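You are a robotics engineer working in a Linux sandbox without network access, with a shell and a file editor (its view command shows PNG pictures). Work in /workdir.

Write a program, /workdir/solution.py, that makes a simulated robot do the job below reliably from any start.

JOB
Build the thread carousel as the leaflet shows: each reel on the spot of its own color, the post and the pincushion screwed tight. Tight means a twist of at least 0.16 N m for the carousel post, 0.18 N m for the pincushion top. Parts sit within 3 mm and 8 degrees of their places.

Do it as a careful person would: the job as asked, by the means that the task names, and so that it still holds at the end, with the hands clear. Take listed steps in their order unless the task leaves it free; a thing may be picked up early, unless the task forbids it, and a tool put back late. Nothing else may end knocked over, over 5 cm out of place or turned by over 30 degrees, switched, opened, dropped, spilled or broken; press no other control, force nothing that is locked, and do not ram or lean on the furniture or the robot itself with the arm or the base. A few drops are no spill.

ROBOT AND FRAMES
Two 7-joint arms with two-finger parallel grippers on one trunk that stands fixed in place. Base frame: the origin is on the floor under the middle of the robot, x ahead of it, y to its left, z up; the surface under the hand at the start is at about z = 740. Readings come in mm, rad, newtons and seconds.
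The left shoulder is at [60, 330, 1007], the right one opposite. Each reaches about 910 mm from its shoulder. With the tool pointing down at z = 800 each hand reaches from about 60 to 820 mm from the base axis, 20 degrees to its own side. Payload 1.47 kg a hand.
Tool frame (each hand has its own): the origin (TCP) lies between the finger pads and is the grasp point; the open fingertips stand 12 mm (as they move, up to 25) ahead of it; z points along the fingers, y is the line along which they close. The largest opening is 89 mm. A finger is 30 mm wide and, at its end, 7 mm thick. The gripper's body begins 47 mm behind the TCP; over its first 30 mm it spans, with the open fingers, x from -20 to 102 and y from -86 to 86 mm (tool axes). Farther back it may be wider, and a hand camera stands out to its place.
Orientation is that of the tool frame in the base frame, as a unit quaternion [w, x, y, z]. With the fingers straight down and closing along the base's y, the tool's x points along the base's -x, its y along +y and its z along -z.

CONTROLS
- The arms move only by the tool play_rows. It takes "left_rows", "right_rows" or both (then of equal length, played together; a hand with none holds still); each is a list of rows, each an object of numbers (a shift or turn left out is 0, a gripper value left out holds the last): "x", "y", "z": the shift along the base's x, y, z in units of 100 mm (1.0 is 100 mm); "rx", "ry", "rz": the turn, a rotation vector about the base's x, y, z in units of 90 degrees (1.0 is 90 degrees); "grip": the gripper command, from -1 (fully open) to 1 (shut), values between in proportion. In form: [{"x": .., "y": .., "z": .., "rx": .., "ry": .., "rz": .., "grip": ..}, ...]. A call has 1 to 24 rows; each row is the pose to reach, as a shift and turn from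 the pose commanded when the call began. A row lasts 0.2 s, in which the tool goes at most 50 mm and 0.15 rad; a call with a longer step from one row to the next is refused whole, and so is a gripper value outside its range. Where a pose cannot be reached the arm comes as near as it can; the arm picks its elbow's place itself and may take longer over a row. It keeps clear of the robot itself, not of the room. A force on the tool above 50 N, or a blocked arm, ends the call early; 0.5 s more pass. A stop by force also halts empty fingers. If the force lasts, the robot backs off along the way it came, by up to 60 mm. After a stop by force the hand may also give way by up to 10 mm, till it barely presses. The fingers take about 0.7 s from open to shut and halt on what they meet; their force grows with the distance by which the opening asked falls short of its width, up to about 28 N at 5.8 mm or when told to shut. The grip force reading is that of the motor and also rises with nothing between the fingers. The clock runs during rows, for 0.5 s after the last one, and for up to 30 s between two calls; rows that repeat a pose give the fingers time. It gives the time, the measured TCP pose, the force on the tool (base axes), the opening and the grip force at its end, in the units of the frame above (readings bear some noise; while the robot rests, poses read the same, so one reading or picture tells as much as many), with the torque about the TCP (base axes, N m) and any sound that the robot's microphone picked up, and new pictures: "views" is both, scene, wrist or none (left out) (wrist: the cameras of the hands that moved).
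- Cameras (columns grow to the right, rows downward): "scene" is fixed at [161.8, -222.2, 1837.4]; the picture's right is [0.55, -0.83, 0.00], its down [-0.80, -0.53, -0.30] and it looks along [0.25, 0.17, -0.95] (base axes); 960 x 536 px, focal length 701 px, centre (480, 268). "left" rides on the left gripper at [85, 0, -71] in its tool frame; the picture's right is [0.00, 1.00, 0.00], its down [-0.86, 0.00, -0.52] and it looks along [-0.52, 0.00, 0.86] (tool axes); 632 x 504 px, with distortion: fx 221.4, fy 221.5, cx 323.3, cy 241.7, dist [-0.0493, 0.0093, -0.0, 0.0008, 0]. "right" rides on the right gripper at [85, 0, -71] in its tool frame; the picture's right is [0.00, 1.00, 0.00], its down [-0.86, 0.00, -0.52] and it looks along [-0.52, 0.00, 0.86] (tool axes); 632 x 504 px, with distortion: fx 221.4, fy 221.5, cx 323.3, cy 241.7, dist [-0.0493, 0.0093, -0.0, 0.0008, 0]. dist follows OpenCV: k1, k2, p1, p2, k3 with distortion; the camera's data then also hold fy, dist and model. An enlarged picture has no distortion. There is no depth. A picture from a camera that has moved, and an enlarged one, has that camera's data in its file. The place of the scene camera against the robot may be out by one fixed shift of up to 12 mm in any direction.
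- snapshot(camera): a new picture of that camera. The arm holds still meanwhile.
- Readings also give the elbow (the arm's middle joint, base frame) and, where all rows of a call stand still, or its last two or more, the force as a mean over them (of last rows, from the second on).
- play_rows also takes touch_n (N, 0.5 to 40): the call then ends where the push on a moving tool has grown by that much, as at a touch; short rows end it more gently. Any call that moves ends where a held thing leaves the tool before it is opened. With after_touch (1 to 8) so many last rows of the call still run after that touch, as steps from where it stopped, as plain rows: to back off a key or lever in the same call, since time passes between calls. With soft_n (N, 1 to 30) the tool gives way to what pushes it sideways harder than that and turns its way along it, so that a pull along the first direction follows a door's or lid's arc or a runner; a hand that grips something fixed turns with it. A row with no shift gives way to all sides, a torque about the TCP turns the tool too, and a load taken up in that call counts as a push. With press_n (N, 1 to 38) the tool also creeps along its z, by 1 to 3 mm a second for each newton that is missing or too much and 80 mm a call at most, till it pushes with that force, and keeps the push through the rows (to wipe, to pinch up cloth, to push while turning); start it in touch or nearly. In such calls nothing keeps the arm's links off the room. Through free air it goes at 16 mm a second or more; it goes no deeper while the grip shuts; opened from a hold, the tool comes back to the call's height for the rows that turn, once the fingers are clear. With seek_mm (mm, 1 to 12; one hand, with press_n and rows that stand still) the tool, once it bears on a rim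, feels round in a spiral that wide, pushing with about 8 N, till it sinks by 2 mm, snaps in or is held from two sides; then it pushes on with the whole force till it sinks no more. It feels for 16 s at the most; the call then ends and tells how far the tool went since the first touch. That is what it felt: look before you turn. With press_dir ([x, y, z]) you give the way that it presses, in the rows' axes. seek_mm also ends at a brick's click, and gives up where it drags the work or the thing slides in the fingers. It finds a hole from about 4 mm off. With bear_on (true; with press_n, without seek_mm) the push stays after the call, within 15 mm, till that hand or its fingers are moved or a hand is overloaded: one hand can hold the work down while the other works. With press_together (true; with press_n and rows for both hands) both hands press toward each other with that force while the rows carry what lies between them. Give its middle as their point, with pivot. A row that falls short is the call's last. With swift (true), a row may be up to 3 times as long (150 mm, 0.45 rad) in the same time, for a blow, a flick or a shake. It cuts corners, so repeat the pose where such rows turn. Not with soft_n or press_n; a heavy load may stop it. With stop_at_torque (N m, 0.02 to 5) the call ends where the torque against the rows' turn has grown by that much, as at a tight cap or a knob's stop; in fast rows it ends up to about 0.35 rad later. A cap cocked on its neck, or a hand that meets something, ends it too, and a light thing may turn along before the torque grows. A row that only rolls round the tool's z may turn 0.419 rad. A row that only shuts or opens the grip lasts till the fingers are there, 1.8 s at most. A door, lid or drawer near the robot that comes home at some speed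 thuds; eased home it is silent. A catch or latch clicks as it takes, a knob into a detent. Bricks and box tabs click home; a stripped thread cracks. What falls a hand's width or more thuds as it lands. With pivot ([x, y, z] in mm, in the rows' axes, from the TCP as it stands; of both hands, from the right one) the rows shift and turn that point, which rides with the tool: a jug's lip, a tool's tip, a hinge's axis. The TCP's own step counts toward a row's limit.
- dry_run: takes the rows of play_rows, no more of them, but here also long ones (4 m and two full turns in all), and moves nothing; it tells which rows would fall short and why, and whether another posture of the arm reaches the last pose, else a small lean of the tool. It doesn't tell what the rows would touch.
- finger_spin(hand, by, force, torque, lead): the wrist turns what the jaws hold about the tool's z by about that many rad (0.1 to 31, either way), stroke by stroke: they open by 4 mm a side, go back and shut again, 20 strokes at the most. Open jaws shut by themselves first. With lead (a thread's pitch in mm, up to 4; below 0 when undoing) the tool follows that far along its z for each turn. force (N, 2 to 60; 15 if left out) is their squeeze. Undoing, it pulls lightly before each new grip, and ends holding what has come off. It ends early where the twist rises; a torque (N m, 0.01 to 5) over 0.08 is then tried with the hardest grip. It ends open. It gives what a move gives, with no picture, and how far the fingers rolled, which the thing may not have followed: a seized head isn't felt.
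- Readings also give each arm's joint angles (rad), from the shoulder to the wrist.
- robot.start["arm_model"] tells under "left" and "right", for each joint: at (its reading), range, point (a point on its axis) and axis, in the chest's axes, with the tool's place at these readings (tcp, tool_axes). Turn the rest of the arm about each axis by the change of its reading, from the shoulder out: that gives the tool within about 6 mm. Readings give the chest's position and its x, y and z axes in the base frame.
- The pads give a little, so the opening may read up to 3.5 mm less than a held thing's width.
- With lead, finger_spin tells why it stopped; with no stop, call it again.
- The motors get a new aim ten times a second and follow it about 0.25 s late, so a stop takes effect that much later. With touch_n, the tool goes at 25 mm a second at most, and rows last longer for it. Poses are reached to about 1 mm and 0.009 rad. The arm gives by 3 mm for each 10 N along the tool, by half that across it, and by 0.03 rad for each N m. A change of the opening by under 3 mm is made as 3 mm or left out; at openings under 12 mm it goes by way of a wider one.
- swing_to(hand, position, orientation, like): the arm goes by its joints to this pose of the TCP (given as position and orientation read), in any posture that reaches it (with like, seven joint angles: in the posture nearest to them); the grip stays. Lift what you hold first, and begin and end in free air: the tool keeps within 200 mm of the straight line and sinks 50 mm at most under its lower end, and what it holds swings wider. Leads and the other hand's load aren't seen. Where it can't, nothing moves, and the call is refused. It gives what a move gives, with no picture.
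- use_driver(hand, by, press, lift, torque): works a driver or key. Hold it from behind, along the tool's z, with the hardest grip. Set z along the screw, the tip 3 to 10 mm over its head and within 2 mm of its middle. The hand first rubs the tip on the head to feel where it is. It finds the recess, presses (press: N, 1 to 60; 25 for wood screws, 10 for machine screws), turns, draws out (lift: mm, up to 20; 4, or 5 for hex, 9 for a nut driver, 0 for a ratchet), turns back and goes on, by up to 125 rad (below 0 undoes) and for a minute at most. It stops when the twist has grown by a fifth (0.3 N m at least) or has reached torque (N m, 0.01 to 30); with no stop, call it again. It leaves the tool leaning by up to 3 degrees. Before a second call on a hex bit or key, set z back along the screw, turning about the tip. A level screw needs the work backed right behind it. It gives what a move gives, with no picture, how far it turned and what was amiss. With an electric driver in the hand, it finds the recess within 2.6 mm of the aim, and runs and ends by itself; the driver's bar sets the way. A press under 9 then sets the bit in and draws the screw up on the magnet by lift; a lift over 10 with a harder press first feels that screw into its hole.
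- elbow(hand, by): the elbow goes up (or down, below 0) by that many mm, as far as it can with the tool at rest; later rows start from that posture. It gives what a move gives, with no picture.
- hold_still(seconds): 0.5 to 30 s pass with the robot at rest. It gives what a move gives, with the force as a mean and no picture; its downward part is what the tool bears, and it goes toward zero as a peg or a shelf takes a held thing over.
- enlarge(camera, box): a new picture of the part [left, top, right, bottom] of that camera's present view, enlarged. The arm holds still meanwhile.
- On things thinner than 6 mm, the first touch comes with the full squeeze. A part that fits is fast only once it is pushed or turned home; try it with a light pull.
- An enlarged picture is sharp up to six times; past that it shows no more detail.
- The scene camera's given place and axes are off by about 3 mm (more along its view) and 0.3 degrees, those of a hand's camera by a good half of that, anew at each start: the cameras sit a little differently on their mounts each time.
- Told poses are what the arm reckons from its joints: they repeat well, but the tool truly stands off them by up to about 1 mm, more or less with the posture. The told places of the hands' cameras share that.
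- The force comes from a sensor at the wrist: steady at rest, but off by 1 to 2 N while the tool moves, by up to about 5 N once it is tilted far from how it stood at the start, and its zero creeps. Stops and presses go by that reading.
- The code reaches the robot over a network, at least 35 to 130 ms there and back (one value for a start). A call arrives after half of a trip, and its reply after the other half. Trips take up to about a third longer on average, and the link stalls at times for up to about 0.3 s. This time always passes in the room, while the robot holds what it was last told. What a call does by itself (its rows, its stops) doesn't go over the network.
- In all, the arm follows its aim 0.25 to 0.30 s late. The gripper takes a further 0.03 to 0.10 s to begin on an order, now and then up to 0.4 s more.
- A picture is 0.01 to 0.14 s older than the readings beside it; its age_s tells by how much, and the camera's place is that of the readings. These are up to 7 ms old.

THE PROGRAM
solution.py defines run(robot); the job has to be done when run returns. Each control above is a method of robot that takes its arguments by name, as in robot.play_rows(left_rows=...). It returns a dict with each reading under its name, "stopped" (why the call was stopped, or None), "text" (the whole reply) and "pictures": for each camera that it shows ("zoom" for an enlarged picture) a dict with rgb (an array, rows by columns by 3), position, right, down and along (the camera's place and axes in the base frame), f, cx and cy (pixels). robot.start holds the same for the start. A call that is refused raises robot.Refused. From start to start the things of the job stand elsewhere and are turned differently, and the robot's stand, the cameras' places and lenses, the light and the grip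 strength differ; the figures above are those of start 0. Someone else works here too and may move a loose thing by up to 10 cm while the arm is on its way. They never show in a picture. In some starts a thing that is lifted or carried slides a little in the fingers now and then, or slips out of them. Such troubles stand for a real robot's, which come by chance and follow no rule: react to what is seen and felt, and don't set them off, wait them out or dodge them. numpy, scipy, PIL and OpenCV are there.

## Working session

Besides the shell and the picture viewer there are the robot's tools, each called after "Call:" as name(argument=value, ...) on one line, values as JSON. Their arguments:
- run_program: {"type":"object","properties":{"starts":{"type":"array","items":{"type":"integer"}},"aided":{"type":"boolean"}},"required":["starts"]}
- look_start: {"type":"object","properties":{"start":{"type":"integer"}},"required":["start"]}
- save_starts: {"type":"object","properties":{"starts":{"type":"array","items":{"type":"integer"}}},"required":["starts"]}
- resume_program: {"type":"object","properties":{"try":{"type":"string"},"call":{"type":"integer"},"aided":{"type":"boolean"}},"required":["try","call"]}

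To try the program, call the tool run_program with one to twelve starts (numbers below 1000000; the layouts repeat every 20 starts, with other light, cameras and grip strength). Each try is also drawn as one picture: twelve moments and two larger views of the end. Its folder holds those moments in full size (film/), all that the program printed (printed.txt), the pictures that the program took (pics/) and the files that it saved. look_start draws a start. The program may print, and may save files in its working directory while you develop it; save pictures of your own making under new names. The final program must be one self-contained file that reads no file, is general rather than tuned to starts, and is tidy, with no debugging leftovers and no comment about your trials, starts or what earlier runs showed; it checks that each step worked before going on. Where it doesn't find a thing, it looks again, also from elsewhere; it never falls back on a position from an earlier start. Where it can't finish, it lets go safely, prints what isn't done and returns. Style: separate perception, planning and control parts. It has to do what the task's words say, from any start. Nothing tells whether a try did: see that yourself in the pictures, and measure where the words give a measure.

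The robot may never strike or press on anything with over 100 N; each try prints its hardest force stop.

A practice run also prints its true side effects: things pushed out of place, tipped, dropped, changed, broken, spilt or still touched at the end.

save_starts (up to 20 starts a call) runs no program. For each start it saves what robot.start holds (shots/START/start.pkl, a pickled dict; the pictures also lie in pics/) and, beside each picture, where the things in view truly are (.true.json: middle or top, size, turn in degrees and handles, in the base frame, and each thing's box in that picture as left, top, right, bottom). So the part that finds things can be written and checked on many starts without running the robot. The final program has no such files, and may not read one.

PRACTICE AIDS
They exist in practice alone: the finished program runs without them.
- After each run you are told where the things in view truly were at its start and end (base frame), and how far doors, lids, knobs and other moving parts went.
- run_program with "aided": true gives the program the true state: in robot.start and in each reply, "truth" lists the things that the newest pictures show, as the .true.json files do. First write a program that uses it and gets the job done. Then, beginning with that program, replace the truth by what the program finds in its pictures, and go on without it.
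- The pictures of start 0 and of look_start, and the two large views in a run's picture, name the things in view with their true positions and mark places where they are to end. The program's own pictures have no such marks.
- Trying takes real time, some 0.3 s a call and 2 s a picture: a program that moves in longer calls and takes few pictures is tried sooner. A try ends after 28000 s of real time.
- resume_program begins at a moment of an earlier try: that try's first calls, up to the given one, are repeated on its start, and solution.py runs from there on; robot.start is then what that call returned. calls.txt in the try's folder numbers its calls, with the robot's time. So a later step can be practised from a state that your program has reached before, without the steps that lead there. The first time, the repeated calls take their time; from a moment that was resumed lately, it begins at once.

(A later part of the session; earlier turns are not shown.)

```bash
cd /workdir && cat src/45_bench.py src/50_stance.py src/55_plan.py src/60_arm.py
```

```text
# =============================================================================
# Perception: what is known of the table and of everything on it
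# =============================================================================

def calibrate(views, base_pose, level):
    """How a camera truly sits, from its views of the base: (correction, base pose, rms misfit in mm)."""
    landmarks = np.array(SPOTS + [spot + (BASE_PEG_TOP - BASE_TOP) * Z for spot in SPOTS])
    sightings = []
    for view in views:
        pose, _ = search(view, BASE, [base_pose], grid(10, 2), 2)
        fit = refine(view, BASE, pose, (8, 8, 8, 0.02, 0.02, 0.05), 4)
        fit = refine(view, BASE, fit.pose, (8, 8, 8, 0.02, 0.02, 0.05), 1)
        sightings.append(transform(inverse(view.pose) @ fit.pose, landmarks))

    def unpack(values):
        return (make_pose(values[:3], rotation(values[3:6])),
                make_pose([*(base_pose[:2, 3] + values[6:8]), level + values[8]], rotation(values[9:]) @ base_pose[:3, :3]))

    def misfits(values):
        correction, pose = unpack(values)
        expected = [transform(inverse(view.told @ correction) @ pose, landmarks) for view in views]
        return np.ravel([(unit(a) - unit(b)) * np.linalg.norm(a, axis=1)[:, None] for a, b in zip(expected, sightings)])

    spreads = np.array([3, 3, 3, 0.006, 0.006, 0.006, 50, 50, 0.4, 0.002, 0.002, 0.2])
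    values = least_squares(lambda values: np.concatenate([misfits(values) / 0.6, values / spreads]), np.zeros(12),
                           x_scale=spreads).x
    return *unpack(values), math.sqrt(3 * np.mean(misfits(values) ** 2))


class Bench:
    def __init__(self):
        self.level, self.leaflet, self.things, self.spot_colours = TABLE_LEVEL, None, [], None

    def first(self, kind):
        return next((thing for thing in self.things if thing.kind is kind), None)

    def others(self, *excepted):
        """The leaflet and all parts but the given ones."""
        return [other for other in [self.leaflet] + self.things if other and other not in excepted]

    def obstacles(self, *excepted):
        return np.vstack([other.hull() for other in self.others(*excepted)] + [np.zeros((0, 3))])

    def missing(self):
        return [kind for kind, count in KIT.items() if sum(thing.kind is kind for thing in self.things) < count]

    def forget_loose_parts(self):
        self.things = [thing for thing in self.things if thing.carrier or thing.kind is BASE]

    def take_stock(self, views):
        """Adds the parts that the views show and that are not known yet."""
        self.leaflet = self.leaflet or Leaflet.find(views, self.level)
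        for kind in self.missing():
            count = KIT[kind] - sum(thing.kind is kind for thing in self.things)
            found = find_parts(views, kind, count, self.level, self.others(), kind.leans if kind is POST else [0.0])
            if len(found) < count:
                found = find_parts(views, kind, count, self.level, self.others(), [0.0] + kind.leans)
            self.things += found
        if self.first(BASE) and not self.spot_colours:
            self.spot_colours = spot_colours(views, self.first(BASE))
        self.name_reels(views)

    def name_reels(self, views):
        reels = [thing for thing in self.things if thing.kind is REEL]
        free = [colour for colour in COLOURS if all(reel.colour != colour for reel in reels)]
        seen = {reel: thread_colour(views, reel, self.others(reel)) for reel in reels if not reel.colour}
        seen = {reel: colour for reel, colour in seen.items() if colour}
        for reel, name in zip(seen, name_colours(seen.values(), free) if seen else ()):
            reel.colour = name

    def refit(self, view, thing, spreads, reach, axes=np.eye(3), turns=((0, 0, 0),), plane=(X, Y)):
        """Fits a known thing to a view anew, from up to `reach` off its pose."""
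        others, step = self.others(thing), max(0.5, reach / 8)
        poses = [turned(thing.pose, np.array(vector, float), thing.middle) for vector in turns]
        pose, _ = search(view, thing.kind, poses, grid(reach, step, *plane), step, others)
        return refine(view, thing.kind, pose, spreads, 1.5 * step, others, axes)

    def settle(self, view, thing, reach):
        """Fits a thing that rests on the table or on its carrier anew. False if it isn't there."""
        before = thing.local
        tip = 0.0 if thing.standing else thing.kind.leans[0]
        yaw = azimuth(thing.pose[:3, 2] if tip else thing.pose[:3, 0])
        if not thing.carrier:
            thing.pose = thing.kind.resting(thing.middle * [1, 1, 0] + self.level * Z, tip, yaw)
        turns = np.linspace(-1, 1, 5) * 0.7 * reach / thing.kind.size if tip or thing.kind.repeats else [0.0]
        fit = self.refit(view, thing, (3, 3, 0.05 if thing.carrier else 0.3, 0.001, 0.001, 0.1), reach,
                         turns=np.outer(turns, Z))
        log("  settle", thing, view.name, fit.pose[:3, 3], difference(thing.pose, fit.pose)[0], round(difference(thing.pose, fit.pose)[1][2] / DEG, 1), f"{fit.edges:.2f} {fit.colours:.2f}")
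        if fit.quality < GOOD_FIT:
            thing.local = before
            return False
        thing.pose = fit.pose
        if thing.carrier:
            yaw = azimuth(thing.local[:3, 0] if thing.kind.repeats else before[:3, 0])
            thing.local = upright([*thing.local[:2, 3], before[2, 3]], yaw)
        return True

    def free_places(self, thing, near, side):
        """Places on one side of the table with room for a thing, the nearest first."""
        points = self.obstacles(thing)[::3]
        points = points[points[:, 2] < self.level + 150, :2]
        cells = TABLE_CELLS[(np.abs(TABLE_CELLS[:, :2] - (450, side * 260)) < (155, 250)).all(1)]
        room = cKDTree(points).query(cells[:, :2])[0]
        merit = np.minimum(room - thing.kind.radius, 45) - 0.08 * np.linalg.norm(cells[:, :2] - near[:2], axis=1)
        places = []
        for cell in best_first(zip(np.where(room > thing.kind.radius + 15, merit, -math.inf), cells)):
            if all(flat_distance(cell, place) > 55 for place in places):
                places.append(cell + self.level * Z)
        return places


# =============================================================================
# Planning: how the hand is held, and the ways between two poses
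# =============================================================================

ROW_SHIFT, ROW_TURN = 45.0, 0.135
LEAST_RADIUS = 250.0


def tool_pose(position, yaw, tilt=(0, 0, 0)):
    """The fingers point down and the camera looks toward the yaw; then the hand is tilted by a rotation vector."""
    return make_pose(position, rotation(tilt) @ rotation(yaw * Z) @ TOOL_DOWN)


def yaw_and_tilt(tool):
    tilt = turn_between(-Z, tool[:3, 2])
    return azimuth(rotation(-tilt) @ tool[:3, :3] @ -X), tilt


class Linkage:
    """A model of an arm with its elbow up: enough to keep its hand within reach and its wrist within range."""

    UPPER_ARM, FOREARM, FOREARM_SKEW, WRIST_OFFSET, HAND = 297.7, 351.2, 0.2225, 76.0, 246.8

    def __init__(self, shoulder):
        self.shoulder, self.sign = shoulder, math.copysign(1, shoulder[1])

    def bearing(self, point):
        return azimuth(point - self.shoulder)

    def stance(self, tool):
        """The span from shoulder to wrist, the forearm's twist, the wrist's bend and its roll at a tool pose."""
        along, flange = tool[:3, 2], transform(tool, -self.HAND * Z)
        hinge = heading(self.bearing(flange) + math.pi / 2)
        for _ in range(4):
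            reach = flange - self.WRIST_OFFSET * unit(np.cross(along, hinge)) - self.shoulder
            span = np.linalg.norm(reach)
            cosine = (span ** 2 + self.FOREARM ** 2 - self.UPPER_ARM ** 2) / (2 * span * self.FOREARM)
            pitch = math.asin(reach[2] / span) - math.acos(min(cosine, 1.0)) - self.FOREARM_SKEW
            forearm = math.cos(pitch) * heading(azimuth(reach)) + math.sin(pitch) * Z
            hinge = unit(np.cross(forearm, along))
        twist = math.acos(np.clip(hinge @ heading(azimuth(reach) + math.pi / 2), -1, 1))
        roll = wrap(self.sign * math.atan2(tool[:3, 0] @ hinge, tool[:3, 0] @ np.cross(along, hinge)))
        return span, twist, math.acos(np.clip(forearm @ along, -1, 1)), roll

    def roll(self, tool):
        return self.stance(tool)[3]

    def strain(self, tool):
        """A cost for poses near the ends of the arm's ranges; infinite beyond them."""
        span, twist, bend, roll = self.stance(tool)
        if not (130 < span < 635 and twist < 1.4 and 0.12 < bend < 2.6 and abs(roll) < 2.75):
            return math.inf
        return 0.15 * max(160 - span, span - 580, 0) + 12 * max(abs(roll) - 2.1, twist - 0.9, 0.3 - bend, 0)

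    def posture(self, tool):
        """Joint angles like those of the usual posture at a pose with the fingers down."""
        return [-self.sign * self.bearing(tool[:3, 3]), 0.0, 0.0, 2.0, 0.0, 1.2, self.roll(tool)]

    def way(self, start, goal, step=ROW_SHIFT, turn=ROW_TURN):
        """Poses in short steps from start to goal. They skirt the shoulder, and the wrist never rolls past its stop."""
        (first_yaw, first_tilt), (last_yaw, last_tilt) = yaw_and_tilt(start), yaw_and_tilt(goal)
        swing = self.sign * (self.roll(goal) - self.roll(start)) + self.bearing(goal[:3, 3]) - self.bearing(start[:3, 3])
        swing += wrap(last_yaw - first_yaw - swing)
        least = min(LEAST_RADIUS, *(flat_distance(pose[:3, 3], self.shoulder) for pose in (start, goal)))

        def between(share):
            position = start[:3, 3] + share * (goal[:3, 3] - start[:3, 3])
            outward = (position - self.shoulder) * [1, 1, 0]
            position = position + unit(outward) * max(least - np.linalg.norm(outward), 0)
            return tool_pose(position, first_yaw + share * swing, first_tilt + share * (last_tilt - first_tilt))

        count = 1
        while True:
            poses = [between(share) for share in np.linspace(0, 1, count + 1)]
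            excess = max(max(np.linalg.norm(shift) / step, np.linalg.norm(vector) / turn)
                         for shift, vector in map(difference, poses, poses[1:]))
            if excess <= 1:
                return poses[1:]
            count = max(count + 1, int(count * excess))


# =============================================================================
# Planning: grasps, and poses that keep the hand clear of the things around it
# =============================================================================

HOVER, RELEASE_PLAY, TRAVEL_MARGIN, ABOVE_LOOSE_PARTS = 22.0, 8.0, 16.0, 58.0
COLLAR_WIDTH = 30.0
YAWS = np.arange(0, math.tau, 12 * DEG)
CORNERS = np.array([(x, y, z) for x in (0, 1) for y in (0, 1) for z in (0, 1)])


def clearance(points, tool, boxes):
    """The least distance between points of the room and boxes that ride with the tool, up to 50 mm."""
    local = transform(inverse(tool), points)
    near = local[((local > boxes[:, 0].min(0) - 50) & (local < boxes[:, 1].max(0) + 50)).all(1)]
    return box_distances(near, boxes).min(initial=50.0)


def lowest(tool, boxes):
    """The height of the lowest corner of boxes that ride with the tool."""
    return transform(tool, boxes[:, :1] + CORNERS * (boxes[:, 1:] - boxes[:, :1]))[..., 2].min()


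def load_box(load):
    """The box, in the tool frame, that holds a thing in the hand."""
    points = transform(load.local, load.kind.hull)
    return np.array([[points.min(0), points.max(0)]])


def top_grasp(thing, yaw, tilt=0.0):
    """The tool pose that takes a standing part from above, the hand tilted about its closing line."""
    width, height = thing.kind.grip
    axes = rotation(yaw * Z) @ rotation(tilt * Y) @ TOOL_DOWN
    tips = transform(thing.pose, height * Z) + 15 * abs(math.sin(tilt)) * Z
    return make_pose(tips - fingertip(width) * axes[:, 2], axes)


def side_grasp(thing, level, tilt, reverse):
    """The tool pose that takes a lying part by its waist, the hand leaning over its top end by the tilt."""
    width, height = thing.kind.waist
    along = azimuth(thing.pose[:3, 2])
    axes = rotation(along * Z) @ rotation(tilt * Y) @ rotation(reverse * math.pi * Z) @ TOOL_DOWN
    tool = make_pose(transform(thing.pose, height * Z) - (fingertip(width) - 12) * axes[:, 2], axes)
    sunk = level + 1.5 - lowest(tool, hand_boxes(width)[:2])
    return shifted(tool, -axes[:, 2] * max(sunk, 0) / math.cos(tilt))


def collar_grasp(post, yaw):
    """The tool pose that holds the mounted post by its collar, leaning so that the rod passes the palm."""
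    axes = rotation(yaw * Z) @ rotation(-38 * DEG * Y) @ TOOL_DOWN
    return make_pose(transform(post.pose, (POST_SHOULDER - 4) * Z) - (fingertip(COLLAR_WIDTH) - 10) * axes[:, 2], axes)


class Planner:
    """Chooses among poses for one arm."""

    def __init__(self, bench, linkage):
        self.bench, self.linkage = bench, linkage

    def lift(self, tool, gap, top):
        """How far the hand has to rise from a pose to be clear of something that high, and of any loose part."""
        return max(top + HOVER, self.bench.level + ABOVE_LOOSE_PARTS) - lowest(tool, hand_boxes(gap))

    def merit(self, tool, gap, points, top, now, plenty=10.0):
        """How good a pose is to come down to, with the given opening, from above a height."""
        boxes = hand_boxes(gap)
        strain = max(self.linkage.strain(shifted(tool, rise * Z)) for rise in (0, self.lift(tool, gap, top)))
        if strain == math.inf or lowest(tool, boxes[2:]) < self.bench.level + 5:
            return -math.inf
        room = min(clearance(points, shifted(tool, rise * Z), boxes) for rise in (0, 30))
        if room < 1.5:
            return -math.inf
        return min(room, plenty) - strain - 0.4 * abs(self.linkage.roll(tool) - self.linkage.roll(now))

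    def near(self, place, *excepted):
        points = self.bench.obstacles(*excepted)
        return points[np.linalg.norm(points[:, :2] - place[:2], axis=1) < 300]

    def grasps(self, thing, now):
        """Ways to take a standing part, the best first, as (yaw, tilt, opening)."""
        points, options = self.near(thing.middle, thing), []
        for tilt in np.array([0, 14, -14, 26, -26]) * DEG:
            for play in (22, 12):
                gap = max(thing.kind.grip[0] + play, 36 if thing.kind is POST else 0)
                for yaw in YAWS:
                    merit = self.merit(top_grasp(thing, yaw, tilt), gap, points, thing.top, now)
                    options.append((merit + 0.3 * play - 14 * abs(tilt), (yaw, tilt, gap)))
                if max(merit for merit, _ in options) > 14:
                    return best_first(options)
        return best_first(options)

    def side_grasps(self, thing, now, stances):
        """Ways to take a lying part, the best first, as (tilt, reverse, opening)."""
        points = self.near(thing.middle, thing)
        return best_first((self.merit(side_grasp(thing, self.bench.level, tilt * DEG, reverse), gap, points, thing.top, now)
                           + 0.3 * gap - 0.7 * rank, (tilt * DEG, reverse, gap))
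                          for rank, (tilt, reverse) in enumerate(stances) for gap in thing.kind.waist[0] + np.array([24, 12]))

    def placings(self, thing, held, poses, gap, now):
        """The poses for a part that lies in the hand as `held`, those first that leave the hand most room."""
        points, top = self.near(poses[0][:3, 3], thing), Thing(thing.kind, poses[0]).top
        return best_first((self.merit(pose @ inverse(held), gap + RELEASE_PLAY, points, top, now, 14), pose) for pose in poses)

    def sighting(self, tool, load, mount, target):
        """The pose beside a tool pose from which the camera sees a point past the part in the hand."""
        for back in np.arange(0, 100, 10):
            pose = shifted(tool, back * heading(yaw_and_tilt(tool)[0]))
            eye, beyond = (pose @ mount)[:3, 3], target + 6 * heading(yaw_and_tilt(tool)[0])
            if not Thing(load.kind, pose @ load.local).hides(beyond[None], eye)[0]:
                break
        return pose

    def route(self, start, goal, gap, load):
        """The corners of the lowest way from start to goal that is clear of everything: up, straight on, and down."""
        points, boxes = self.bench.obstacles(load), hand_boxes(gap)
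        if load:
            boxes = np.vstack([boxes, load_box(load)])

        def least_rise(pose):
            rise = max(self.bench.level + ABOVE_LOOSE_PARTS - lowest(pose, boxes), 0)
            while clearance(points, shifted(pose, rise * Z), boxes) < TRAVEL_MARGIN:
                rise += 6
            return rise

        way = [start] + self.linkage.way(start, goal, 20, 0.2)
        needs, shares = np.array([least_rise(pose) for pose in way]), np.linspace(0, 1, len(way))
        firsts = np.linspace(needs[0], needs[0] + 2 * (needs.max() - needs[0]), 17)
        lasts = [max(((needs[1:] - first * (1 - shares[1:])) / shares[1:]).max(), 0) for first in firsts]
        lines = sorted(zip(firsts, lasts), key=sum)
        first, last = next((line for line in lines
                            if all(self.linkage.strain(shifted(pose, rise * Z)) < math.inf
                                   for pose, rise in zip(way, np.linspace(*line, len(way))))), lines[0])
        return [shifted(start, first * Z), shifted(goal, last * Z), goal]


def best_first(options):
    return [option for merit, option in sorted(options, key=lambda entry: -entry[0]) if merit > -math.inf]


# =============================================================================
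# Control: one arm with its gripper and its camera
# =============================================================================

class Trouble(Exception):
    """A step has not worked out."""


class Arm:
    ROWS_A_CALL = 24

    def __init__(self, robot, side):
        self.robot, self.side, self.reading = robot, side, dict(robot.start)
        chest = make_pose(robot.start["chest position"], np.transpose(robot.start["chest axes"]))
        self.linkage = Linkage(transform(chest, robot.start["arm_model"][side]["point"][0]))
        self.camera, self.lens = Camera(), robot.start["pictures"][side]
        self.mount = inverse(self.pose) @ camera_pose(self.lens)
        self.aim, self.stopped = self.pose, None

    def read(self, name):
        return self.reading[f"{self.side}_{name}"]

    @property
    def pose(self):
        w, x, y, z = self.read("orientation")
        return make_pose(self.read("position"), Rotation.from_quat([x, y, z, w]).as_matrix())

    @property
    def gap(self):
        return self.read("finger_gap")

    def call(self, control, **arguments):
        try:
            reply = getattr(self.robot, control)(**arguments)
        except self.robot.Refused as refusal:
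            raise Trouble(f"the {self.side} arm refused: {refusal}") from refusal
        self.reading.update(reply)
        self.stopped = reply["stopped"]
        return reply

    def rows(self, poses):
        steps = (difference(self.aim, pose) for pose in poses)
        return [dict(zip(("x", "y", "z", "rx", "ry", "rz"), [*map(float, shift / 100), *map(float, vector / (90 * DEG))]))
                for shift, vector in steps]

    def reaches(self, *goals):
        """Whether the arm can go through these poses in turn."""
        poses = []
        for start, goal in zip((self.aim, *goals), goals):
            poses += self.linkage.way(start, goal, 200, 1.2)
        return "fall short" not in self.robot.dry_run(**{f"{self.side}_rows": self.rows(poses[:24])})["text"]

    def play(self, poses, **options):
        """Plays poses as rows, and keeps track of the pose that the arm aims at. False if the rows were stopped."""
        self.call("play_rows", **{f"{self.side}_rows": self.rows(poses)}, **options)
        shift, vector = difference(poses[-1], self.pose)
        if self.stopped or np.linalg.norm(shift) > 1.5 or np.linalg.norm(vector) > 0.015:
            self.aim = self.pose
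        else:
            self.aim = shifted(turned(poses[-1], 0.25 * vector, poses[-1][:3, 3]), 0.25 * shift)
        return not self.stopped

    def advance(self, goal, step=ROW_SHIFT, turn=ROW_TURN, **options):
        """Moves toward a pose. False if something stopped the hand."""
        if np.linalg.norm(np.cross(self.aim[:3, 2], goal[:3, 2])) > 0.02 or flat_distance(self.aim[:3, 3], goal[:3, 3]) > 3:
            turn = min(turn, ROW_TURN)
        poses = self.linkage.way(self.aim, goal, step, turn) + [goal]
        calls = np.array_split(poses, math.ceil(len(poses) / self.ROWS_A_CALL))
        return all(self.play(part, **options) for part in calls)

    def move(self, goal, **options):
        """Moves to a pose and checks that the hand has got there."""
        if not self.advance(goal, **options):
            raise Trouble(f"the {self.side} hand was stopped: {self.stopped}")
        shift, vector = difference(goal, self.pose)
        if np.linalg.norm(shift) > 4 or np.linalg.norm(vector) > 0.05:
            raise Trouble(f"the {self.side} hand fell short by {np.linalg.norm(shift):.0f} mm")

    def swing(self, goal):
        """Goes to a pose by the joints, into the usual posture."""
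        x, y, z, w = map(float, Rotation.from_matrix(goal[:3, :3]).as_quat())
        self.call("swing_to", hand=self.side, position=goal[:3, 3].tolist(), orientation=[w, x, y, z],
                  like=self.linkage.posture(goal))
        self.aim = self.pose

    def open(self, gap):
        self.call("play_rows", **{f"{self.side}_rows": [{"grip": 1 - 2 * min(gap / FULL_GAP, 1.0)}]})

    def shut(self):
        self.open(0)

    def enlarge(self, box):
        picture = self.call("enlarge", camera=self.side, box=[float(edge) for edge in box])["pictures"]["zoom"]
        return View(picture, self.camera, self.pose, self.gap)

    def look(self, points, margin=15.0):
        """A view that frames the points with a margin, as far as the camera sees them."""
        local = transform(inverse(self.pose @ self.mount), points)
        local[:, 2] = np.maximum(local[:, 2], 0.45 * np.linalg.norm(local, axis=1))
        lens, size = self.lens, np.array(self.lens["rgb"].shape[1::-1])
        matrix = np.array([[lens["f"], 0, lens["cx"]], [0, lens["f"], lens["cy"]], [0, 0, 1]])
        pixels = cv2.projectPoints(local, np.zeros(3), np.zeros(3), matrix, np.array(lens["dist"], float))[0][:, 0]
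        border = margin * lens["f"] / np.median(local[:, 2])
        low, high = np.clip(pixels.min(0) - border, 0, size), np.clip(pixels.max(0) + border, 0, size)
        half = size / 2 * np.clip(((high - low) / size).max(), 1 / 6, 0.99)
        centre = np.clip((low + high) / 2, half + 1, size - half - 1)
        return self.enlarge([*(centre - half), *(centre + half)])
```

```bash
cd /workdir && cat src/70_skills.py src/80_job.py
```

```text
# =============================================================================
# Control: looking, taking and placing
# =============================================================================

SURVEY_HEIGHT = 260.0
SURVEY_STATIONS = ((440, 480), (480, 290), (480, 180), (480, 70), (480, -40))
SURVEY_BOXES = ((50, 35, 360, 282), (286, 35, 596, 282))
CALIBRATION_STANCES = ((-2.1, 0, 0), (-1.2, 16, 0), (-0.3, 0, 18), (0.8, -12, 0), (1.9, 0, -18))
LEANING_STANCES, PLUMB_STANCES = ((45, 0), (52, 0), (30, 1), (22, 1)), ((0, 0), (0, 1), (15, 0), (-15, 1), (-15, 0), (15, 1))
PITCH, STROKE, FAST_ROLL, TWIST_MARGIN = 1.25, 4.6, 0.39, 0.08


class Hand:
    """One arm at work on the bench."""

    def __init__(self, robot, side, bench):
        self.arm, self.bench = Arm(robot, side), bench
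        self.linkage, self.planner = self.arm.linkage, Planner(bench, self.arm.linkage)
        self.sign, self.load, self.parked = self.linkage.sign, None, False

    def station(self, x, y):
        return tool_pose([x, self.sign * y, self.bench.level + SURVEY_HEIGHT], self.sign * 90 * DEG)

    def wake(self):
        self.arm.swing(self.station(340, 480))
        self.parked = True

    def park(self):
        if not self.parked:
            self.travel(self.station(340, 480))
            self.parked = True

    def travel(self, goal):
        self.parked = False
        for corner in self.planner.route(self.arm.aim, goal, self.arm.gap, self.load):
            shift, vector = difference(self.arm.aim, corner)
            if np.linalg.norm(shift) > 0.5 or np.linalg.norm(vector) > 0.005:
                self.arm.move(corner)
                self.check_load()

    def holds(self):
        return self.arm.gap > self.held_width - 4

    def check_load(self):
        if self.load and not self.holds():
            raise Trouble(f"the {self.load} has slipped out of the {self.arm.side} hand")

    def survey(self):
        """Views of this arm's side of the table."""
        views = []
        for x, y in SURVEY_STATIONS:
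            self.travel(self.station(x, y))
            views += [self.arm.enlarge(box) for box in SURVEY_BOXES]
        self.arm.camera.table_colour = table_colour(views, self.bench.level)
        return views

    def viewpoint(self, point, distance, roll, tilt=(0, 0, 0)):
        """The tool pose at which the camera looks at a point from a distance, with about that roll of the wrist."""
        yaw = self.linkage.bearing(point) + self.sign * (roll + math.pi)
        camera = tool_pose(point, yaw, tilt) @ self.arm.mount
        return tool_pose(2 * point - camera[:3, 3] - distance * camera[:3, 2], yaw, tilt)

    def calibrate(self):
        base, views = self.bench.first(BASE), []
        for roll, about_x, about_y in CALIBRATION_STANCES:
            self.travel(self.viewpoint(base.middle, 255, roll, np.array([about_x, about_y, 0]) * DEG))
            views.append(self.arm.look(base.hull()))
        correction, pose, misfit = calibrate(views, base.pose, self.bench.level)
        log("calibrated", self.arm.side, correction[:3, 3], rotation_vector(correction[:3, :3]) / DEG, pose[:3, 3], round(misfit, 2))
        if misfit > 0.8:
            raise Trouble(f"the {self.arm.side} camera's views of the base disagree")
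        self.arm.camera.correction, base.pose = correction, pose

    def find_again(self, thing):
        if not self.bench.settle(self.arm.look(thing.hull(), 22), thing, 10):
            raise Trouble(f"the {thing} is not where it was")

    def take(self, thing, grasp, gap, width):
        """Takes a part with the tool pose that `grasp` gives for it."""
        rise = self.planner.lift(grasp(), gap, thing.top)
        self.arm.open(gap)
        self.travel(shifted(grasp(), rise * Z))
        self.find_again(thing)
        if np.linalg.norm(difference(self.arm.aim, shifted(grasp(), rise * Z))[0]) > 4:
            self.arm.move(shifted(grasp(), rise * Z))
        if not self.arm.advance(grasp(), touch_n=6):
            raise Trouble(f"the fingers met something on their way to the {thing}")
        self.arm.shut()
        log("  grip", self.arm.gap, self.arm.read("grasp_force"), self.arm.read("ft_force"), self.arm.read("joint angles"), np.array(self.linkage.stance(self.arm.pose)))
        if not width - (16 if thing.kind.soft else 5) < self.arm.gap < width + 3:
            raise Trouble(f"the fingers have missed the {thing}")
        local = inverse(self.arm.pose) @ thing.pose
        thing.carrier, thing.local = self.arm, shifted(local, -transform(local, thing.kind.middle)[1] * Y)
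        self.load, self.held_width, self.plumb = thing, self.arm.gap, self.arm.pose[2, :3]

    def reaches(self, *tools):
        """Whether the arm can come down to each of these poses in turn."""
        return self.arm.reaches(*(shifted(tool, rise * Z) for tool in tools for rise in (60, 0, 60)))

    def pick(self, thing):
        """Takes a standing part from above. False if this hand can't get at it."""
        for yaw, tilt, gap in self.planner.grasps(thing, self.arm.aim)[:18:3]:
            if self.reaches(top_grasp(thing, yaw, tilt)):
                log(" pick", thing, self.arm.side, round(yaw / DEG), round(tilt / DEG), gap)
                self.take(thing, lambda: top_grasp(thing, yaw, tilt), gap, thing.kind.grip[0])
                return True
        return False

    def free_placing(self, thing, grasp, tip, suits=lambda pose: True):
        """A pose on a free part of the table, upright or tipped, to which the arm can bring a part from a grasp."""
        held = inverse(grasp) @ thing.pose
        for place in self.bench.free_places(thing, thing.middle, self.sign)[:10]:
            poses = [pose for pose in (thing.kind.resting(place, tip, yaw) for yaw in YAWS) if suits(pose)]
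            gap = self.arm.gap if self.load else thing.kind.waist[0]
            for pose in self.planner.placings(thing, held, poses, gap, grasp)[:6:2] if poses else ():
                if self.reaches(grasp, pose @ inverse(held)):
                    return pose
        return None

    def shift_lying(self, thing, stances, tip, suits=lambda pose: True):
        """Takes a lying part by its waist and puts it down elsewhere, tipped so much. False if this hand can't."""
        for tilt, reverse, gap in self.planner.side_grasps(thing, self.arm.aim, stances):
            grasp = partial(side_grasp, thing, self.bench.level, tilt, reverse)
            goal = self.free_placing(thing, grasp(), tip, suits) if self.reaches(grasp()) else None
            if goal is not None:
                log(" shift lying", thing, self.arm.side, round(tilt / DEG), reverse, gap, goal[:3, 3], tip)
                self.take(thing, grasp, gap, thing.kind.waist[0])
                self.set_down(goal)
                return True
        return False

    def stand_up(self, thing):
        """Stands a lying part on the table, first laying it round if the wrist can't lean over it as it lies."""
        def handy(pose):
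            return abs(wrap(azimuth(pose[:3, 2]) - self.linkage.bearing(pose[:3, 3]))) < 60 * DEG

        return (self.shift_lying(thing, LEANING_STANCES, 0.0)
                or self.shift_lying(thing, PLUMB_STANCES, thing.kind.leans[0], handy)
                and self.shift_lying(thing, LEANING_STANCES, 0.0))

    def over(self, pose, rise=0.0):
        """The tool pose that holds the load so much above a pose."""
        return shifted(pose @ inverse(self.load.local), rise * Z)

    def weigh_up_load(self):
        """Looks at how the part lies in the fingers."""
        load, axes = self.load, self.arm.pose[:3, :3]
        view = self.arm.look(load.hull(), 12)
        if load.kind.soft:
            view = view.squeezed(min(self.arm.gap / load.kind.grip[0], 1.0))
        fit = self.bench.refit(view, load, (3, 1.0, 3, 0.02, 0.15, 0.05), 6, axes,
                               np.outer(np.arange(-3, 4) * 4 * DEG, axes[:, 1]), (axes[:, 0], axes[:, 2]))
        shift, vector = transform(fit.pose, load.kind.middle) - load.middle, difference(load.pose, fit.pose)[1]
        ray, plumb = unit(load.middle - view.eye), axes @ self.plumb
        depth = shift @ plumb / (ray @ plumb)
        firm = abs(depth) < (3.5 if load.kind.soft else 1.2) and np.linalg.norm(shift - depth * ray) < 1.6 and abs(vector @ axes[:, 1]) < 1.5 * DEG
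        log("  held", view.name, shift @ axes, vector @ axes / DEG, f"{fit.edges:.2f} {fit.colours:.2f}", "firm" if firm else "SLID", (shift - depth * ray) @ axes)
        load.pose = shifted(load.pose, shift - depth * ray) if firm else fit.pose

    def let_go(self, pose, carrier=None):
        """Opens the fingers on the load, which is then at that pose, and lifts the hand off it."""
        load, self.load = self.load, None
        self.arm.open(self.arm.gap + RELEASE_PLAY + 2)
        load.carrier = carrier
        load.pose = pose
        self.arm.move(shifted(self.arm.aim, self.planner.lift(self.arm.aim, self.arm.gap, load.top) * Z))

    def set_down(self, pose):
        self.travel(self.over(pose, ABOVE_LOOSE_PARTS))
        self.weigh_up_load()
        self.arm.move(self.over(pose, ABOVE_LOOSE_PARTS - 4))
        if self.arm.advance(self.over(pose, 5), touch_n=5):
            self.arm.advance(self.over(pose, -3), step=2, touch_n=3)
        log("  down", self.load.pose[:3, 3] - pose[:3, 3], (self.arm.stopped or "")[:60])
        self.check_load()
        if self.load.pose[2, 3] > pose[2, 3] + 6:
            raise Trouble(f"something is in the way of the {self.load}")
        self.let_go(pose)

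    def withdraw(self):
        """After a trouble: puts down what the hand still holds, and gets it out of the way."""
        if self.load and not self.holds():
            self.bench.things.remove(self.load)
            self.load = None
        if self.load:
            lying = abs(self.load.local[:3, 2] @ self.plumb) < 0.7
            goal = self.free_placing(self.load, self.arm.aim, self.load.kind.leans[0] if lying else 0.0)
            if goal is None:
                raise Trouble(f"there is no place to put the {self.load} down")
            self.set_down(goal)
        elif not self.parked:
            self.arm.open(self.arm.gap + RELEASE_PLAY)
        self.park()

    def sight(self, carrier):
        """Looks at where the carousel and the carrier on it stand now."""
        base = self.bench.first(BASE)
        if not self.bench.settle(self.arm.look(base.hull(), 5), base, 4):
            raise Trouble("the base is not where it was")
        if carrier is not base and not self.bench.settle(self.arm.look(carrier.hull(), 8), carrier, 3):
            raise Trouble(f"the {carrier} is not where it should be")

    def lower(self, level, **options):
        """Lowers the load straight down to a level, feeling for the way where it sticks. False if it stays stuck."""
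        for _ in range(6):
            height = self.load.pose[2, 3]
            if self.arm.advance(shifted(self.arm.aim, (level - height) * Z), **options) or self.load.pose[2, 3] < level + 1:
                return True
            self.check_load()
            log("   lower", round(level, 1), self.load.pose[:3, 3], self.arm.read("ft_force"))
            if self.load.pose[2, 3] > height - 0.7:
                self.arm.play([self.arm.aim] * 2, press_n=8, seek_mm=3, press_dir=[0, 0, -1])
                log("   SEEK", self.load.pose[:3, 3], self.arm.read("ft_force"), self.arm.reading["time_s"], self.arm.stopped)
                if self.load.pose[2, 3] > height - 1.5:
                    break
        return False

    def insert(self, step):
        """Lowers the part in the hand onto its peg or rod. Returns how far above its seat it has stopped."""
        load, carrier = self.load, self.bench.first(step.carrier)
        turns = np.arange(load.kind.repeats) * math.tau / load.kind.repeats if load.kind.repeats else YAWS
        poses = [carrier.pose @ step.place @ upright((0, 0, 0), turn) for turn in turns]
        pose = next((pose for pose in self.planner.placings(load, load.local, poses, self.arm.gap, self.arm.aim)[:8]
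                     if self.reaches(self.over(pose, step.depth - 14))), None)
        if pose is None:
            raise Trouble(f"the {self.arm.side} hand can't get the {load} to its place")
        turn = inverse(carrier.pose @ step.place) @ pose
        peg_top = pose[:3, 3] + step.depth * Z
        self.travel(self.planner.sighting(self.over(pose, step.depth + 20), load, self.arm.mount, peg_top))
        self.sight(carrier)
        self.weigh_up_load()
        pose = carrier.pose @ step.place @ turn
        self.arm.move(self.over(pose, step.depth + 12))
        self.arm.advance(self.over(pose, step.depth + 3), touch_n=5)
        log("  above", load.pose[:3, 3] - pose[:3, 3], self.arm.read("joint angles"), np.array(self.linkage.stance(self.arm.pose)))
        if self.lower(pose[2, 3] + step.depth - 4, step=2, touch_n=4):
            if step.twist:
                self.arm.advance(shifted(self.arm.aim, (pose[2, 3] - load.pose[2, 3]) * Z), step=2, touch_n=4)
            else:
                self.lower(pose[2, 3] - 0.3, touch_n=6)
        log("  in", load.pose[:3, 3] - pose[:3, 3], self.arm.read("ft_force"), self.arm.gap, (self.arm.stopped or "")[:70])
        self.check_load()
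        return load.pose[2, 3] - pose[2, 3]

    def mount(self, step):
        carrier = self.bench.first(step.carrier)
        for _ in range(2):
            short = self.insert(step)
            if short < (step.depth - 3 if step.twist else 2.5):
                break
        else:
            raise Trouble(f"the {self.load} has stuck {short:.0f} mm above its seat")
        step.part = self.load
        if step.twist:
            self.arm.open(self.arm.gap + RELEASE_PLAY)
            self.load, step.part.carrier, step.part.local = None, carrier, shifted(step.place, short * Z)
        else:
            self.let_go(carrier.pose @ step.place, carrier)
            if not self.bench.settle(self.arm.look(step.part.hull(), 10), step.part, 3):
                log("NOT SEATED?")

    def twist(self, axis):
        """The torque, in N m, with which the hand turns something clockwise about an upright axis."""
        lever = (self.arm.pose[:3, 3] - axis) / 1000
        return self.arm.read("torque")[2] + np.cross(lever, self.arm.read("ft_force"))[2]

    def rolled(self, thing, roll):
        """The grasp from above on a standing part with that roll of the wrist, counted clockwise."""
        return top_grasp(thing, self.linkage.bearing(thing.middle) + math.pi - roll)

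    def run_down(self, step, strokes):
        """Turns a part down its thread, stroke by stroke. True if it has met its seat; the fingers then stay shut."""
        part = step.part
        for _ in range(strokes):
            self.arm.move(self.rolled(part, -STROKE / 2), turn=FAST_ROLL)
            if part.kind is not POST: self.arm.look(part.hull(), 12)
            self.arm.shut()
            part.local = shifted(part.local, -min(PITCH * STROKE / math.tau, (part.local - step.place)[2, 3]) * Z)
            free = self.arm.advance(self.rolled(part, STROKE / 2), turn=FAST_ROLL if part.kind is POST else 0.2,
                                    stop_at_torque=0.12)
            log("  stroke", self.arm.read("position"), self.arm.gap, self.arm.read("ft_force"), self.arm.read("torque"), self.arm.read("joint angles")[6], (self.arm.stopped or "")[:120])
            if not free:
                return True
            self.arm.open(self.arm.gap + (RELEASE_PLAY if part.kind is POST else 18))
        return False

    def tighten(self, step, most, idle=0.0):
        """Turns the part in the fingers on, by so much at most, till it holds against the twist asked and a margin."""
        axis, start, twists = step.part.middle, self.arm.aim, [0.0]
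        for angle in np.arange(0.05, most, 0.05):
            self.arm.play([turned(start, -angle * Z, axis)] * 2)
            twists.append(self.twist(axis) - idle)
            if min(twists[-2:]) > step.twist + TWIST_MARGIN:
                break
        log("  twists", np.array(twists), "idle", round(idle, 2), [k for k in self.arm.reading if "sound" in k])
        return max(map(min, twists, twists[1:]))

    def screw_post(self, step):
        post = step.part
        self.run_down(step, 7)
        gap = COLLAR_WIDTH + 16
        self.arm.open(gap)
        self.arm.move(shifted(self.arm.aim, 70 * Z))
        post.local = step.place
        points = self.planner.near(post.middle, post)
        yaws = best_first((min(self.planner.merit(collar_grasp(post, yaw - turn), gap, points, post.top, self.arm.aim) for turn in (0, 1))
                           - 2 * abs(self.linkage.roll(collar_grasp(post, yaw - 0.5))), yaw) for yaw in YAWS)
        yaw = next(yaw for yaw in yaws if self.reaches(collar_grasp(post, yaw), collar_grasp(post, yaw - 1)))
        rise = self.planner.lift(collar_grasp(post, yaw), gap, post.top)
        self.travel(shifted(collar_grasp(post, yaw), rise * Z))
        self.arm.move(collar_grasp(post, yaw))
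        self.bench.settle(self.arm.look(post.hull(), 8), post, 3)
        idle = self.twist(post.middle)
        self.arm.shut()
        reached = self.tighten(step, 1.0, idle)
        self.arm.open(gap)
        self.arm.move(shifted(self.arm.aim, rise * Z))

    def screw_top(self, step):
        if self.run_down(step, 12):
            self.tighten(step, 1.2)
        self.arm.open(self.arm.gap + 18)
        self.arm.move(shifted(self.arm.aim, 60 * Z))
        self.bench.settle(self.arm.look(step.part.hull(), 8), step.part, 3)
        tier = self.bench.first(TIER)
        self.bench.settle(self.arm.look(tier.hull(), 8), tier, 3)


def log(*words):
    print(*words)


# =============================================================================
# The job
# =============================================================================

ATTEMPTS = 4


class Job:
    def __init__(self, robot):
        self.bench = Bench()
        self.hands = [Hand(robot, side, self.bench) for side in ("left", "right")]
        self.steps = []

    def engage(self, hand):
        """Gets the other arm out of the way, and this one into its usual posture."""
        for other in self.hands:
            if other is not hand:
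                other.park()
        if abs(hand.arm.read("joint angles")[2]) > 1.3:
            log(" posture", hand.arm.read("joint angles"))
            hand.park()
            hand.wake()
        return hand

    def review(self):
        views = [view for hand in self.hands for view in self.engage(hand).survey()]
        before = list(self.bench.things)
        self.bench.forget_loose_parts()
        self.bench.take_stock(views)
        log("stock", [k.name for k in self.bench.missing()], views[0].name)
        log([(str(t), t.middle.round().tolist(), round(lean(t.pose) / DEG), round(float(t.quality), 2)) for t in self.bench.things
             if not t.carrier and not any(o.kind is t.kind and np.linalg.norm(o.middle - t.middle) < 8 for o in before)])

    def prepare(self):
        for hand in self.hands:
            hand.wake()
        self.review()
        for hand in self.hands[::-1]:
            self.engage(hand).calibrate()
        self.steps = leaflet_steps(self.bench.spot_colours)

    def do(self, step):
        part = next((thing for thing in self.bench.things
                     if thing.kind is step.kind and thing.colour == step.colour and not thing.carrier), None)
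        if not part:
            raise Trouble(f"no {step} is to be seen")
        hands = sorted(self.hands, key=lambda hand: -hand.sign * part.middle[1])
        if not part.standing and not any(self.engage(hand).stand_up(part) for hand in hands):
            raise Trouble(f"neither hand can stand the {part} up")
        hand = next((hand for hand in hands if self.engage(hand).pick(part)), None)
        if not hand:
            raise Trouble(f"neither hand can get at the {part}")
        hand.mount(step)
        if step.kind is POST:
            hand.screw_post(step)
        elif step.twist:
            hand.screw_top(step)

    def build(self):
        for step in self.steps:
            for attempt in range(ATTEMPTS):
                if step.part:
                    break
                checkpoint(self, step)
                try:
                    self.do(step)
                except Trouble as trouble:
                    print(f"TROUBLE {step}: {trouble}")
                    for hand in self.hands:
                        hand.withdraw()
                    self.review()
            if not step.part:
                break
        for hand in self.hands:
            hand.park()
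        print("NOT DONE", [str(step) for step in self.steps if not step.part])


def checkpoint(job, step):
    pass


def run(robot):
    job = Job(robot)
    job.prepare()
    job.build()
```

```bash
cd /workdir && cat dev/hooks.py dev/lib.py dev/t_rib.py dev/resume.sh dev/ed.py dev/mont.py; ls runs | tail -30; df -h /workdir | tail -1
```

```text
# ---- dev hooks ----
import base64, io, pickle, time, traceback
np.set_printoptions(precision=2, suppress=True, linewidth=200)
_count = [0]; _robot = [None]; _job = [None]
_enlarge = Arm.enlarge
def _saving(self, box):
    view = _enlarge(self, box)
    d = dict(self.reading["pictures"]["zoom"]); rgb = d.pop("rgb")
    d.update(tcp=self.pose[:3, 3], R=self.pose[:3, :3], gap=self.gap, q=self.read("joint angles"), side=self.side,
             time=self.reading["time_s"], correction=self.camera.correction, table=self.camera.table_colour)
    if _job[0]: d["things"] = [(t.kind.name, t.colour, t.pose, type(t.carrier).__name__) for t in _job[0].bench.things]
    view.name = f"v{_count[0]:03d}"; _count[0] += 1
    cv2.imwrite(view.name + ".jpg", np.asarray(rgb)[..., ::-1], [cv2.IMWRITE_JPEG_QUALITY, 96])
    pickle.dump(d, open(view.name + ".pkl", "wb"))
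    return view
Arm.enlarge = _saving
_call = Arm.call
def _calling(self, control, **arguments):
    reply = _call(self, control, **arguments)
    extra = {k: v for k, v in reply.items() if not k.startswith(("left", "right", "chest")) and k not in ("text", "pictures", "truth", "stopped", "time_s")}
    extra = {k: v for k, v in extra.items() if not k.startswith("stopped in")}
    if extra and control != "enlarge": print("   !", reply.get("time_s"), extra)
    if reply.get("stopped") and "as much as was asked" not in reply["stopped"]: print("   ! stop", reply["time_s"], reply["stopped"][:200])
    return reply
Arm.call = _calling
_init = Job.__init__
def _initing(self, robot): _init(self, robot); _job[0] = self
Job.__init__ = _initing
_CLASSES = {c.__name__: c for c in (Job, Hand, Arm, Planner, Bench, Thing, Step, Leaflet, Linkage, Camera)}
class _P(pickle.Pickler):
    def persistent_id(self, o):
        if isinstance(o, Kind): return ("kind", o.name)
        if o is _robot[0]: return ("robot", "")
        if isinstance(o, type) and o.__name__ in _CLASSES: return ("class", o.__name__)
        if isinstance(o, np.ndarray) and o.dtype == np.uint8 and o.ndim == 3: return ("rgb", o.shape)
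class _U(pickle.Unpickler):
    def persistent_load(self, p):
        return {"kind": lambda: next(k for k in KIT if k.name == p[1]), "robot": lambda: _robot[0], "class": lambda: _CLASSES[p[1]], "rgb": lambda: np.zeros(p[1], np.uint8)}[p[0]]()
def checkpoint(job, step):
    now = max(h.arm.reading["time_s"] for h in job.hands)
    print(f"STEP {job.steps.index(step) if False else [s is step for s in job.steps].index(True)} {step} t={now}")
    with open(f"state_{now:.1f}.pkl", "wb") as f: _P(f).dump(job)
_run = run
def run(robot):
    _robot[0] = robot
    try:
        if "RESUME" in globals():
            job = _job[0] = _U(io.BytesIO(base64.b64decode(RESUME))).load()
            new = leaflet_steps(job.bench.spot_colours)
            for a, b in zip(new, job.steps):
                a.part = b.part
                if a.part: a.part.local[2, 3] = a.place[2, 3]
            job.steps = new
            for h in job.hands: h.arm.reading.update(robot.start)
            job.build()
        else:
            _run(robot)
    except Exception:
        print(traceback.format_exc()[-900:])
    print(" " * 3000)
import sys,pickle,glob,os,time,json
for f in sorted(glob.glob('/workdir/src/*.py')): exec(compile(open(f).read(),f,'exec'))
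np.set_printoptions(precision=2,suppress=True,linewidth=180)
def load(path,cam=None):
    d=pickle.load(open(path+'.pkl','rb')); d['rgb']=cv2.imread(path+'.png')[...,::-1].copy()
    v=View(d,cam or Camera(),make_pose(d['tcp'],d['R']),d['gap']); v.name=path; v.d=d; return v
def truth(i):
    th={}
    for f in glob.glob(f'/workdir/shots/{i%20}/pics/*.true.json'):
        for t in json.load(open(f))['things']: th[(t['name'],tuple(t['centre']))]=t
    return list(th)
def draw(view,things,others=()):
    im=view.rgb[...,::-1].copy()
    for kind,pose in things:
        sc=view.scale(transform(pose,kind.middle))
        for u in outline(view,kind,pose,others,max(6/sc,.5))[1]: cv2.circle(im,(int(round(u[0])),int(round(u[1]))),1,(255,255,0),-1)
    return im
def mont(ims,out,cols,w=None):
    ims=list(ims)
    if w: ims=[cv2.resize(i,(w,int(w*ims[0].shape[0]/ims[0].shape[1])),interpolation=cv2.INTER_AREA) for i in ims]
    while len(ims)%cols: ims.append(ims[0]*0)
    cv2.imwrite(out,np.vstack([np.hstack(ims[i:i+cols]) for i in range(0,len(ims),cols)]))
def tablecol(views):
    g=np.array([[x,y,740] for x in range(250,620,12) for y in range(-600,600,12)],float)
    return np.median(np.vstack([sample(v.rgb,v.project(g[v.frames(g)])) for v in views if v.frames(g).any()]),0)
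def survey_views(run):
    out=[]
    for h in 'lr':
        cam=Camera(); vs=[load(f'{run}/s{h}{k}{ab}',cam) for k in range(3) for ab in 'ab']; cam.table_colour=tablecol(vs); out+=vs
    return out
def loadv(path,cams,use=False):
    d=pickle.load(open(path+'.pkl','rb')); d['rgb']=cv2.imread(path+'.jpg')[...,::-1].copy()
    cam=cams.setdefault(d['side'],Camera())
    if use: cam.correction=d['correction']; cam.table_colour=d['table']
    v=View(d,cam,make_pose(d['tcp'],d['R']),d['gap']); v.name=path; v.d=d; return v
def survey8(run,n=16):
    cams={}; vs=[loadv(f'{run}/v{k:03d}',cams) for k in range(n)]
    for c in cams.values(): c.table_colour=table_colour([v for v in vs if v.camera is c],740)
    return vs
def one(path): return loadv(path,{},True)
exec(open('/workdir/dev/lib.py').read())
v=one('runs/015_start1/v001')
def pose_of(v,name): return [t[2] for t in v.d['things'] if t[0]==name][0]
p=pose_of(v,'ribbon roll'); ax=v.tool[:3,:3]
ims=[]
for s in (1,.98,.97,.96,.95,.94,.93):
    w=v.squeezed(s)
    q,m=search(w,RIBBON,[p],grid(3,.25,ax[:,0],ax[:,2]),.25)
    f=refine(w,RIBBON,q,(3,1,3,.02,.15,.05),1,(),ax)
    print(s,difference(p,f.pose)[0]@ax,difference(p,f.pose)[1]@ax/DEG,round(f.edges,2))
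    if s in(1,.96): ims.append(draw(w,[(RIBBON,f.pose)]))
mont(ims,'tmp/m.png',2,800)
#!/bin/bash
# resume.sh RUN TIME : builds a solution that goes on from that checkpoint; prints the call number
cd /workdir
echo "RESUME = '$(base64 -w0 runs/$1/state_$2.pkl)'" > tmp/resume.py
dev/build.sh tmp/resume.py
grep " $2 s" runs/$1/calls.txt
def sub(f,a,b):
    f='/workdir/src/'+f if not f.startswith('/') else f
    s=open(f).read(); assert s.count(a)==1,(f,s.count(a),a); open(f,'w').write(s.replace(a,b))
def between(f,a,b,new):
    f='/workdir/src/'+f if not f.startswith('/') else f
    s=open(f).read(); i=s.index(a); j=s.index(b,i) if b else len(s); open(f,'w').write(s[:i]+new+s[j:])
import sys
from PIL import Image, ImageDraw
import os
out=sys.argv[1]; cols=int(sys.argv[2]); w=int(sys.argv[3]); fs=sys.argv[4:]
ims=[Image.open(f).convert('RGB') for f in fs]
h=max(int(i.height*w/i.width) for i in ims)
M=Image.new('RGB',(w*cols,h*((len(ims)+cols-1)//cols)))
for k,(f,i) in enumerate(zip(fs,ims)):
    i=i.resize((w,int(i.height*w/i.width)),Image.LANCZOS)
    ImageDraw.Draw(i).text((3,3),os.path.basename(f)[:-4],fill=(0,0,255))
    M.paste(i,((k%cols)*w,(k//cols)*h))
M.save(out)
007_start9
008_start11
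008_start12
008_start13
008_start14
008_start15
008_start16
008_start17
008_start3
008_start5
008_start8
009_start0
009_start1
010_start1
011_start1
012_start1
013_start0
013_start1
014_start0
014_start1
015_start1
016_start1
017_start1
018_start1
019_start0
019_start2
019_start3
019_start4
019_start5
019_start6
/dev/vda        252G  2.7G   79G   4% /
```

```bash
cd /workdir && grep -h "held" runs/019_start[03456]/printed.txt | wc -l; for s in 0 3 4 5 6; do echo == $s; grep -E "STEP|held" runs/019_start$s/printed.txt | awk '/STEP/{s=$3" "$4} /held/{print s, $0}' | grep SLID | cut -c1-170; done
```

```text
167
== 0
post t=88.5   held v033 [-0.74 -0.03  1.45] [ 0.01  1.15 -0.08] 0.81 0.65 SLID [ 0.61 -0.01  0.61]
pink reel   held v085 [0.91 0.33 0.82] [ 0.56  0.04 -0.02] 0.94 0.64 SLID [ 1.66  0.32 -0.01]
black bobbin   held v099 [-6.07 -0.1   5.89] [-0.49 -5.55 -0.29] 0.70 0.84 SLID [-0.38 -0.03 -0.  ]
black bobbin   held v100 [ 6.38  0.02 -6.24] [ 0.29 -3.79  0.29] 0.87 0.94 SLID [ 0.36 -0.05  0.  ]
black bobbin   held v124 [-1.99  0.08  1.9 ] [-0.48 -1.72 -0.1 ] 0.84 0.72 SLID [-0.16  0.1  -0.  ]
black bobbin   held v125 [-4.91 -0.03  2.66] [ -0.08 -10.01  -0.09] 0.74 0.90 SLID [-2.32 -0.   -0.01]
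ribbon roll   held v201 [ 3.86 -0.28 -2.9 ] [-0.06  2.12  0.02] 0.63 0.78 SLID [ 1.1  -0.31 -0.  ]
ribbon roll   held v204 [ 0.54  0.02 -0.63] [-0.18  1.56  0.07] 0.59 0.78 SLID [-0.06  0.01  0.  ]
ribbon roll   held v205 [-3.69  0.24  2.63] [-0.31 -5.53 -0.05] 0.41 0.62 SLID [-1.22  0.28  0.  ]
ribbon roll   held v229 [ 3.06 -0.13 -2.87] [ 0.11  1.75 -0.02] 0.55 0.80 SLID [ 0.31 -0.16  0.  ]
ribbon roll   held v232 [-2.96 -0.24  3.12] [ 0.19 -1.55  0.01] 0.49 0.81 SLID [ 0.05 -0.21  0.  ]
tape measure   held v237 [-1.19 -0.19  0.85] [-0.05 -2.54 -0.01] 0.55 0.71 SLID [-0.34 -0.19 -0.  ]
== 3
black bobbin   held v076 [-7.28 -0.01  6.78] [ 0.18 -5.09  0.09] 0.66 0.65 SLID [-1.14  0.14  0.  ]
black bobbin   held v077 [ 2.76  0.19 -3.48] [  0.57 -13.51   0.94] 0.72 0.86 SLID [-0.44  0.11  0.  ]
tape measure   held v136 [ 0.35 -0.1   0.18] [ 0.09 -2.69  0.02] 0.67 0.77 SLID [ 0.52 -0.09  0.  ]
== 4
green reel   held v046 [-1.15 -0.44 -0.86] [ 0.09 -0.17  0.  ] 0.92 0.67 SLID [-1.95 -0.43  0.  ]
yellow reel   held v050 [-0.62 -0.84 -0.83] [ 0.21 -0.18 -0.  ] 0.93 0.80 SLID [-1.41 -0.83  0.01]
orange reel   held v054 [-0.6  -0.46 -0.89] [-0.19  0.25  0.01] 0.92 0.72 SLID [-1.43 -0.44  0.  ]
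purple reel   held v066 [-1.33 -0.53 -0.33] [ 0.08 -0.34  0.  ] 0.92 0.53 SLID [-1.64 -0.52  0.  ]
black bobbin   held v076 [-2.03 -0.55  1.69] [-0.02 -1.89 -0.01] 0.79 0.45 SLID [-0.45 -0.54 -0.  ]
black bobbin   held v081 [-5.98 -0.69  5.06] [ 0.92 -5.05  0.47] 0.68 0.80 SLID [-1.16 -0.8  -0.  ]
black bobbin   held v082 [ 1.43  0.04 -1.18] [-0.5  -8.16 -0.65] 0.77 0.88 SLID [0.29 0.05 0.  ]
black bobbin   held v106 [-5.38 -0.68  4.06] [ 0.19 -5.04  0.08] 0.66 0.85 SLID [-1.53 -0.77  0.  ]
white bobbin   held v136 [-2.14 -0.38  0.95] [-0.82 -9.19 -0.73] 0.77 0.58 SLID [-1.26 -0.37  0.  ]
tape measure   held v180 [-0.9  -0.07  1.08] [-0.21 -4.36 -0.09] 0.56 0.95 SLID [ 0.14 -0.05 -0.  ]
== 5
orange reel   held v056 [-1.93 -0.86 -0.67] [ 0.04 -0.08 -0.  ] 0.92 0.62 SLID [-2.52 -0.86  0.01]
black bobbin   held v078 [-2.68 -0.12  1.66] [ 0.18  1.94 -0.32] 0.65 0.93 SLID [-1.49 -0.12  0.36]
black bobbin   held v083 [-0.42  0.12  0.03] [ 0.14  2.95 -0.05] 0.68 0.66 SLID [-0.39  0.12 -0.  ]
white bobbin   held v088 [-6.87  0.12  5.32] [-0.46 -6.48 -0.31] 0.67 0.52 SLID [-1.78  0.16 -0.  ]
white bobbin   held v089 [ 1.47 -0.22 -2.05] [  0.51 -12.33   0.86] 0.75 0.24 SLID [-0.52 -0.22  0.  ]
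white bobbin   held v113 [-1.18 -0.29  1.15] [ 0.09 -1.57  0.01] 0.74 0.33 SLID [-0.07 -0.3  -0.  ]
tape measure   held v138 [-1.14 -0.17  1.47] [-0.38 -5.97 -0.22] 0.56 0.76 SLID [ 0.32 -0.16  0.  ]
== 6
post t=86.4   held v033 [-3.89 -0.24  5.3 ] [-0.01  4.27 -0.21] 0.46 0.74 SLID [ 0.46 -0.27 -0.18]
red reel   held v080 [0.54 0.35 4.08] [0.03 8.31 0.49] 0.59 0.95 SLID [12.16  0.42 -6.99]
black bobbin   held v127 [ 4.28 -0.62 -4.04] [  0.77 -16.7    2.07] 0.72 0.76 SLID [ 0.48 -0.66  0.12]
```

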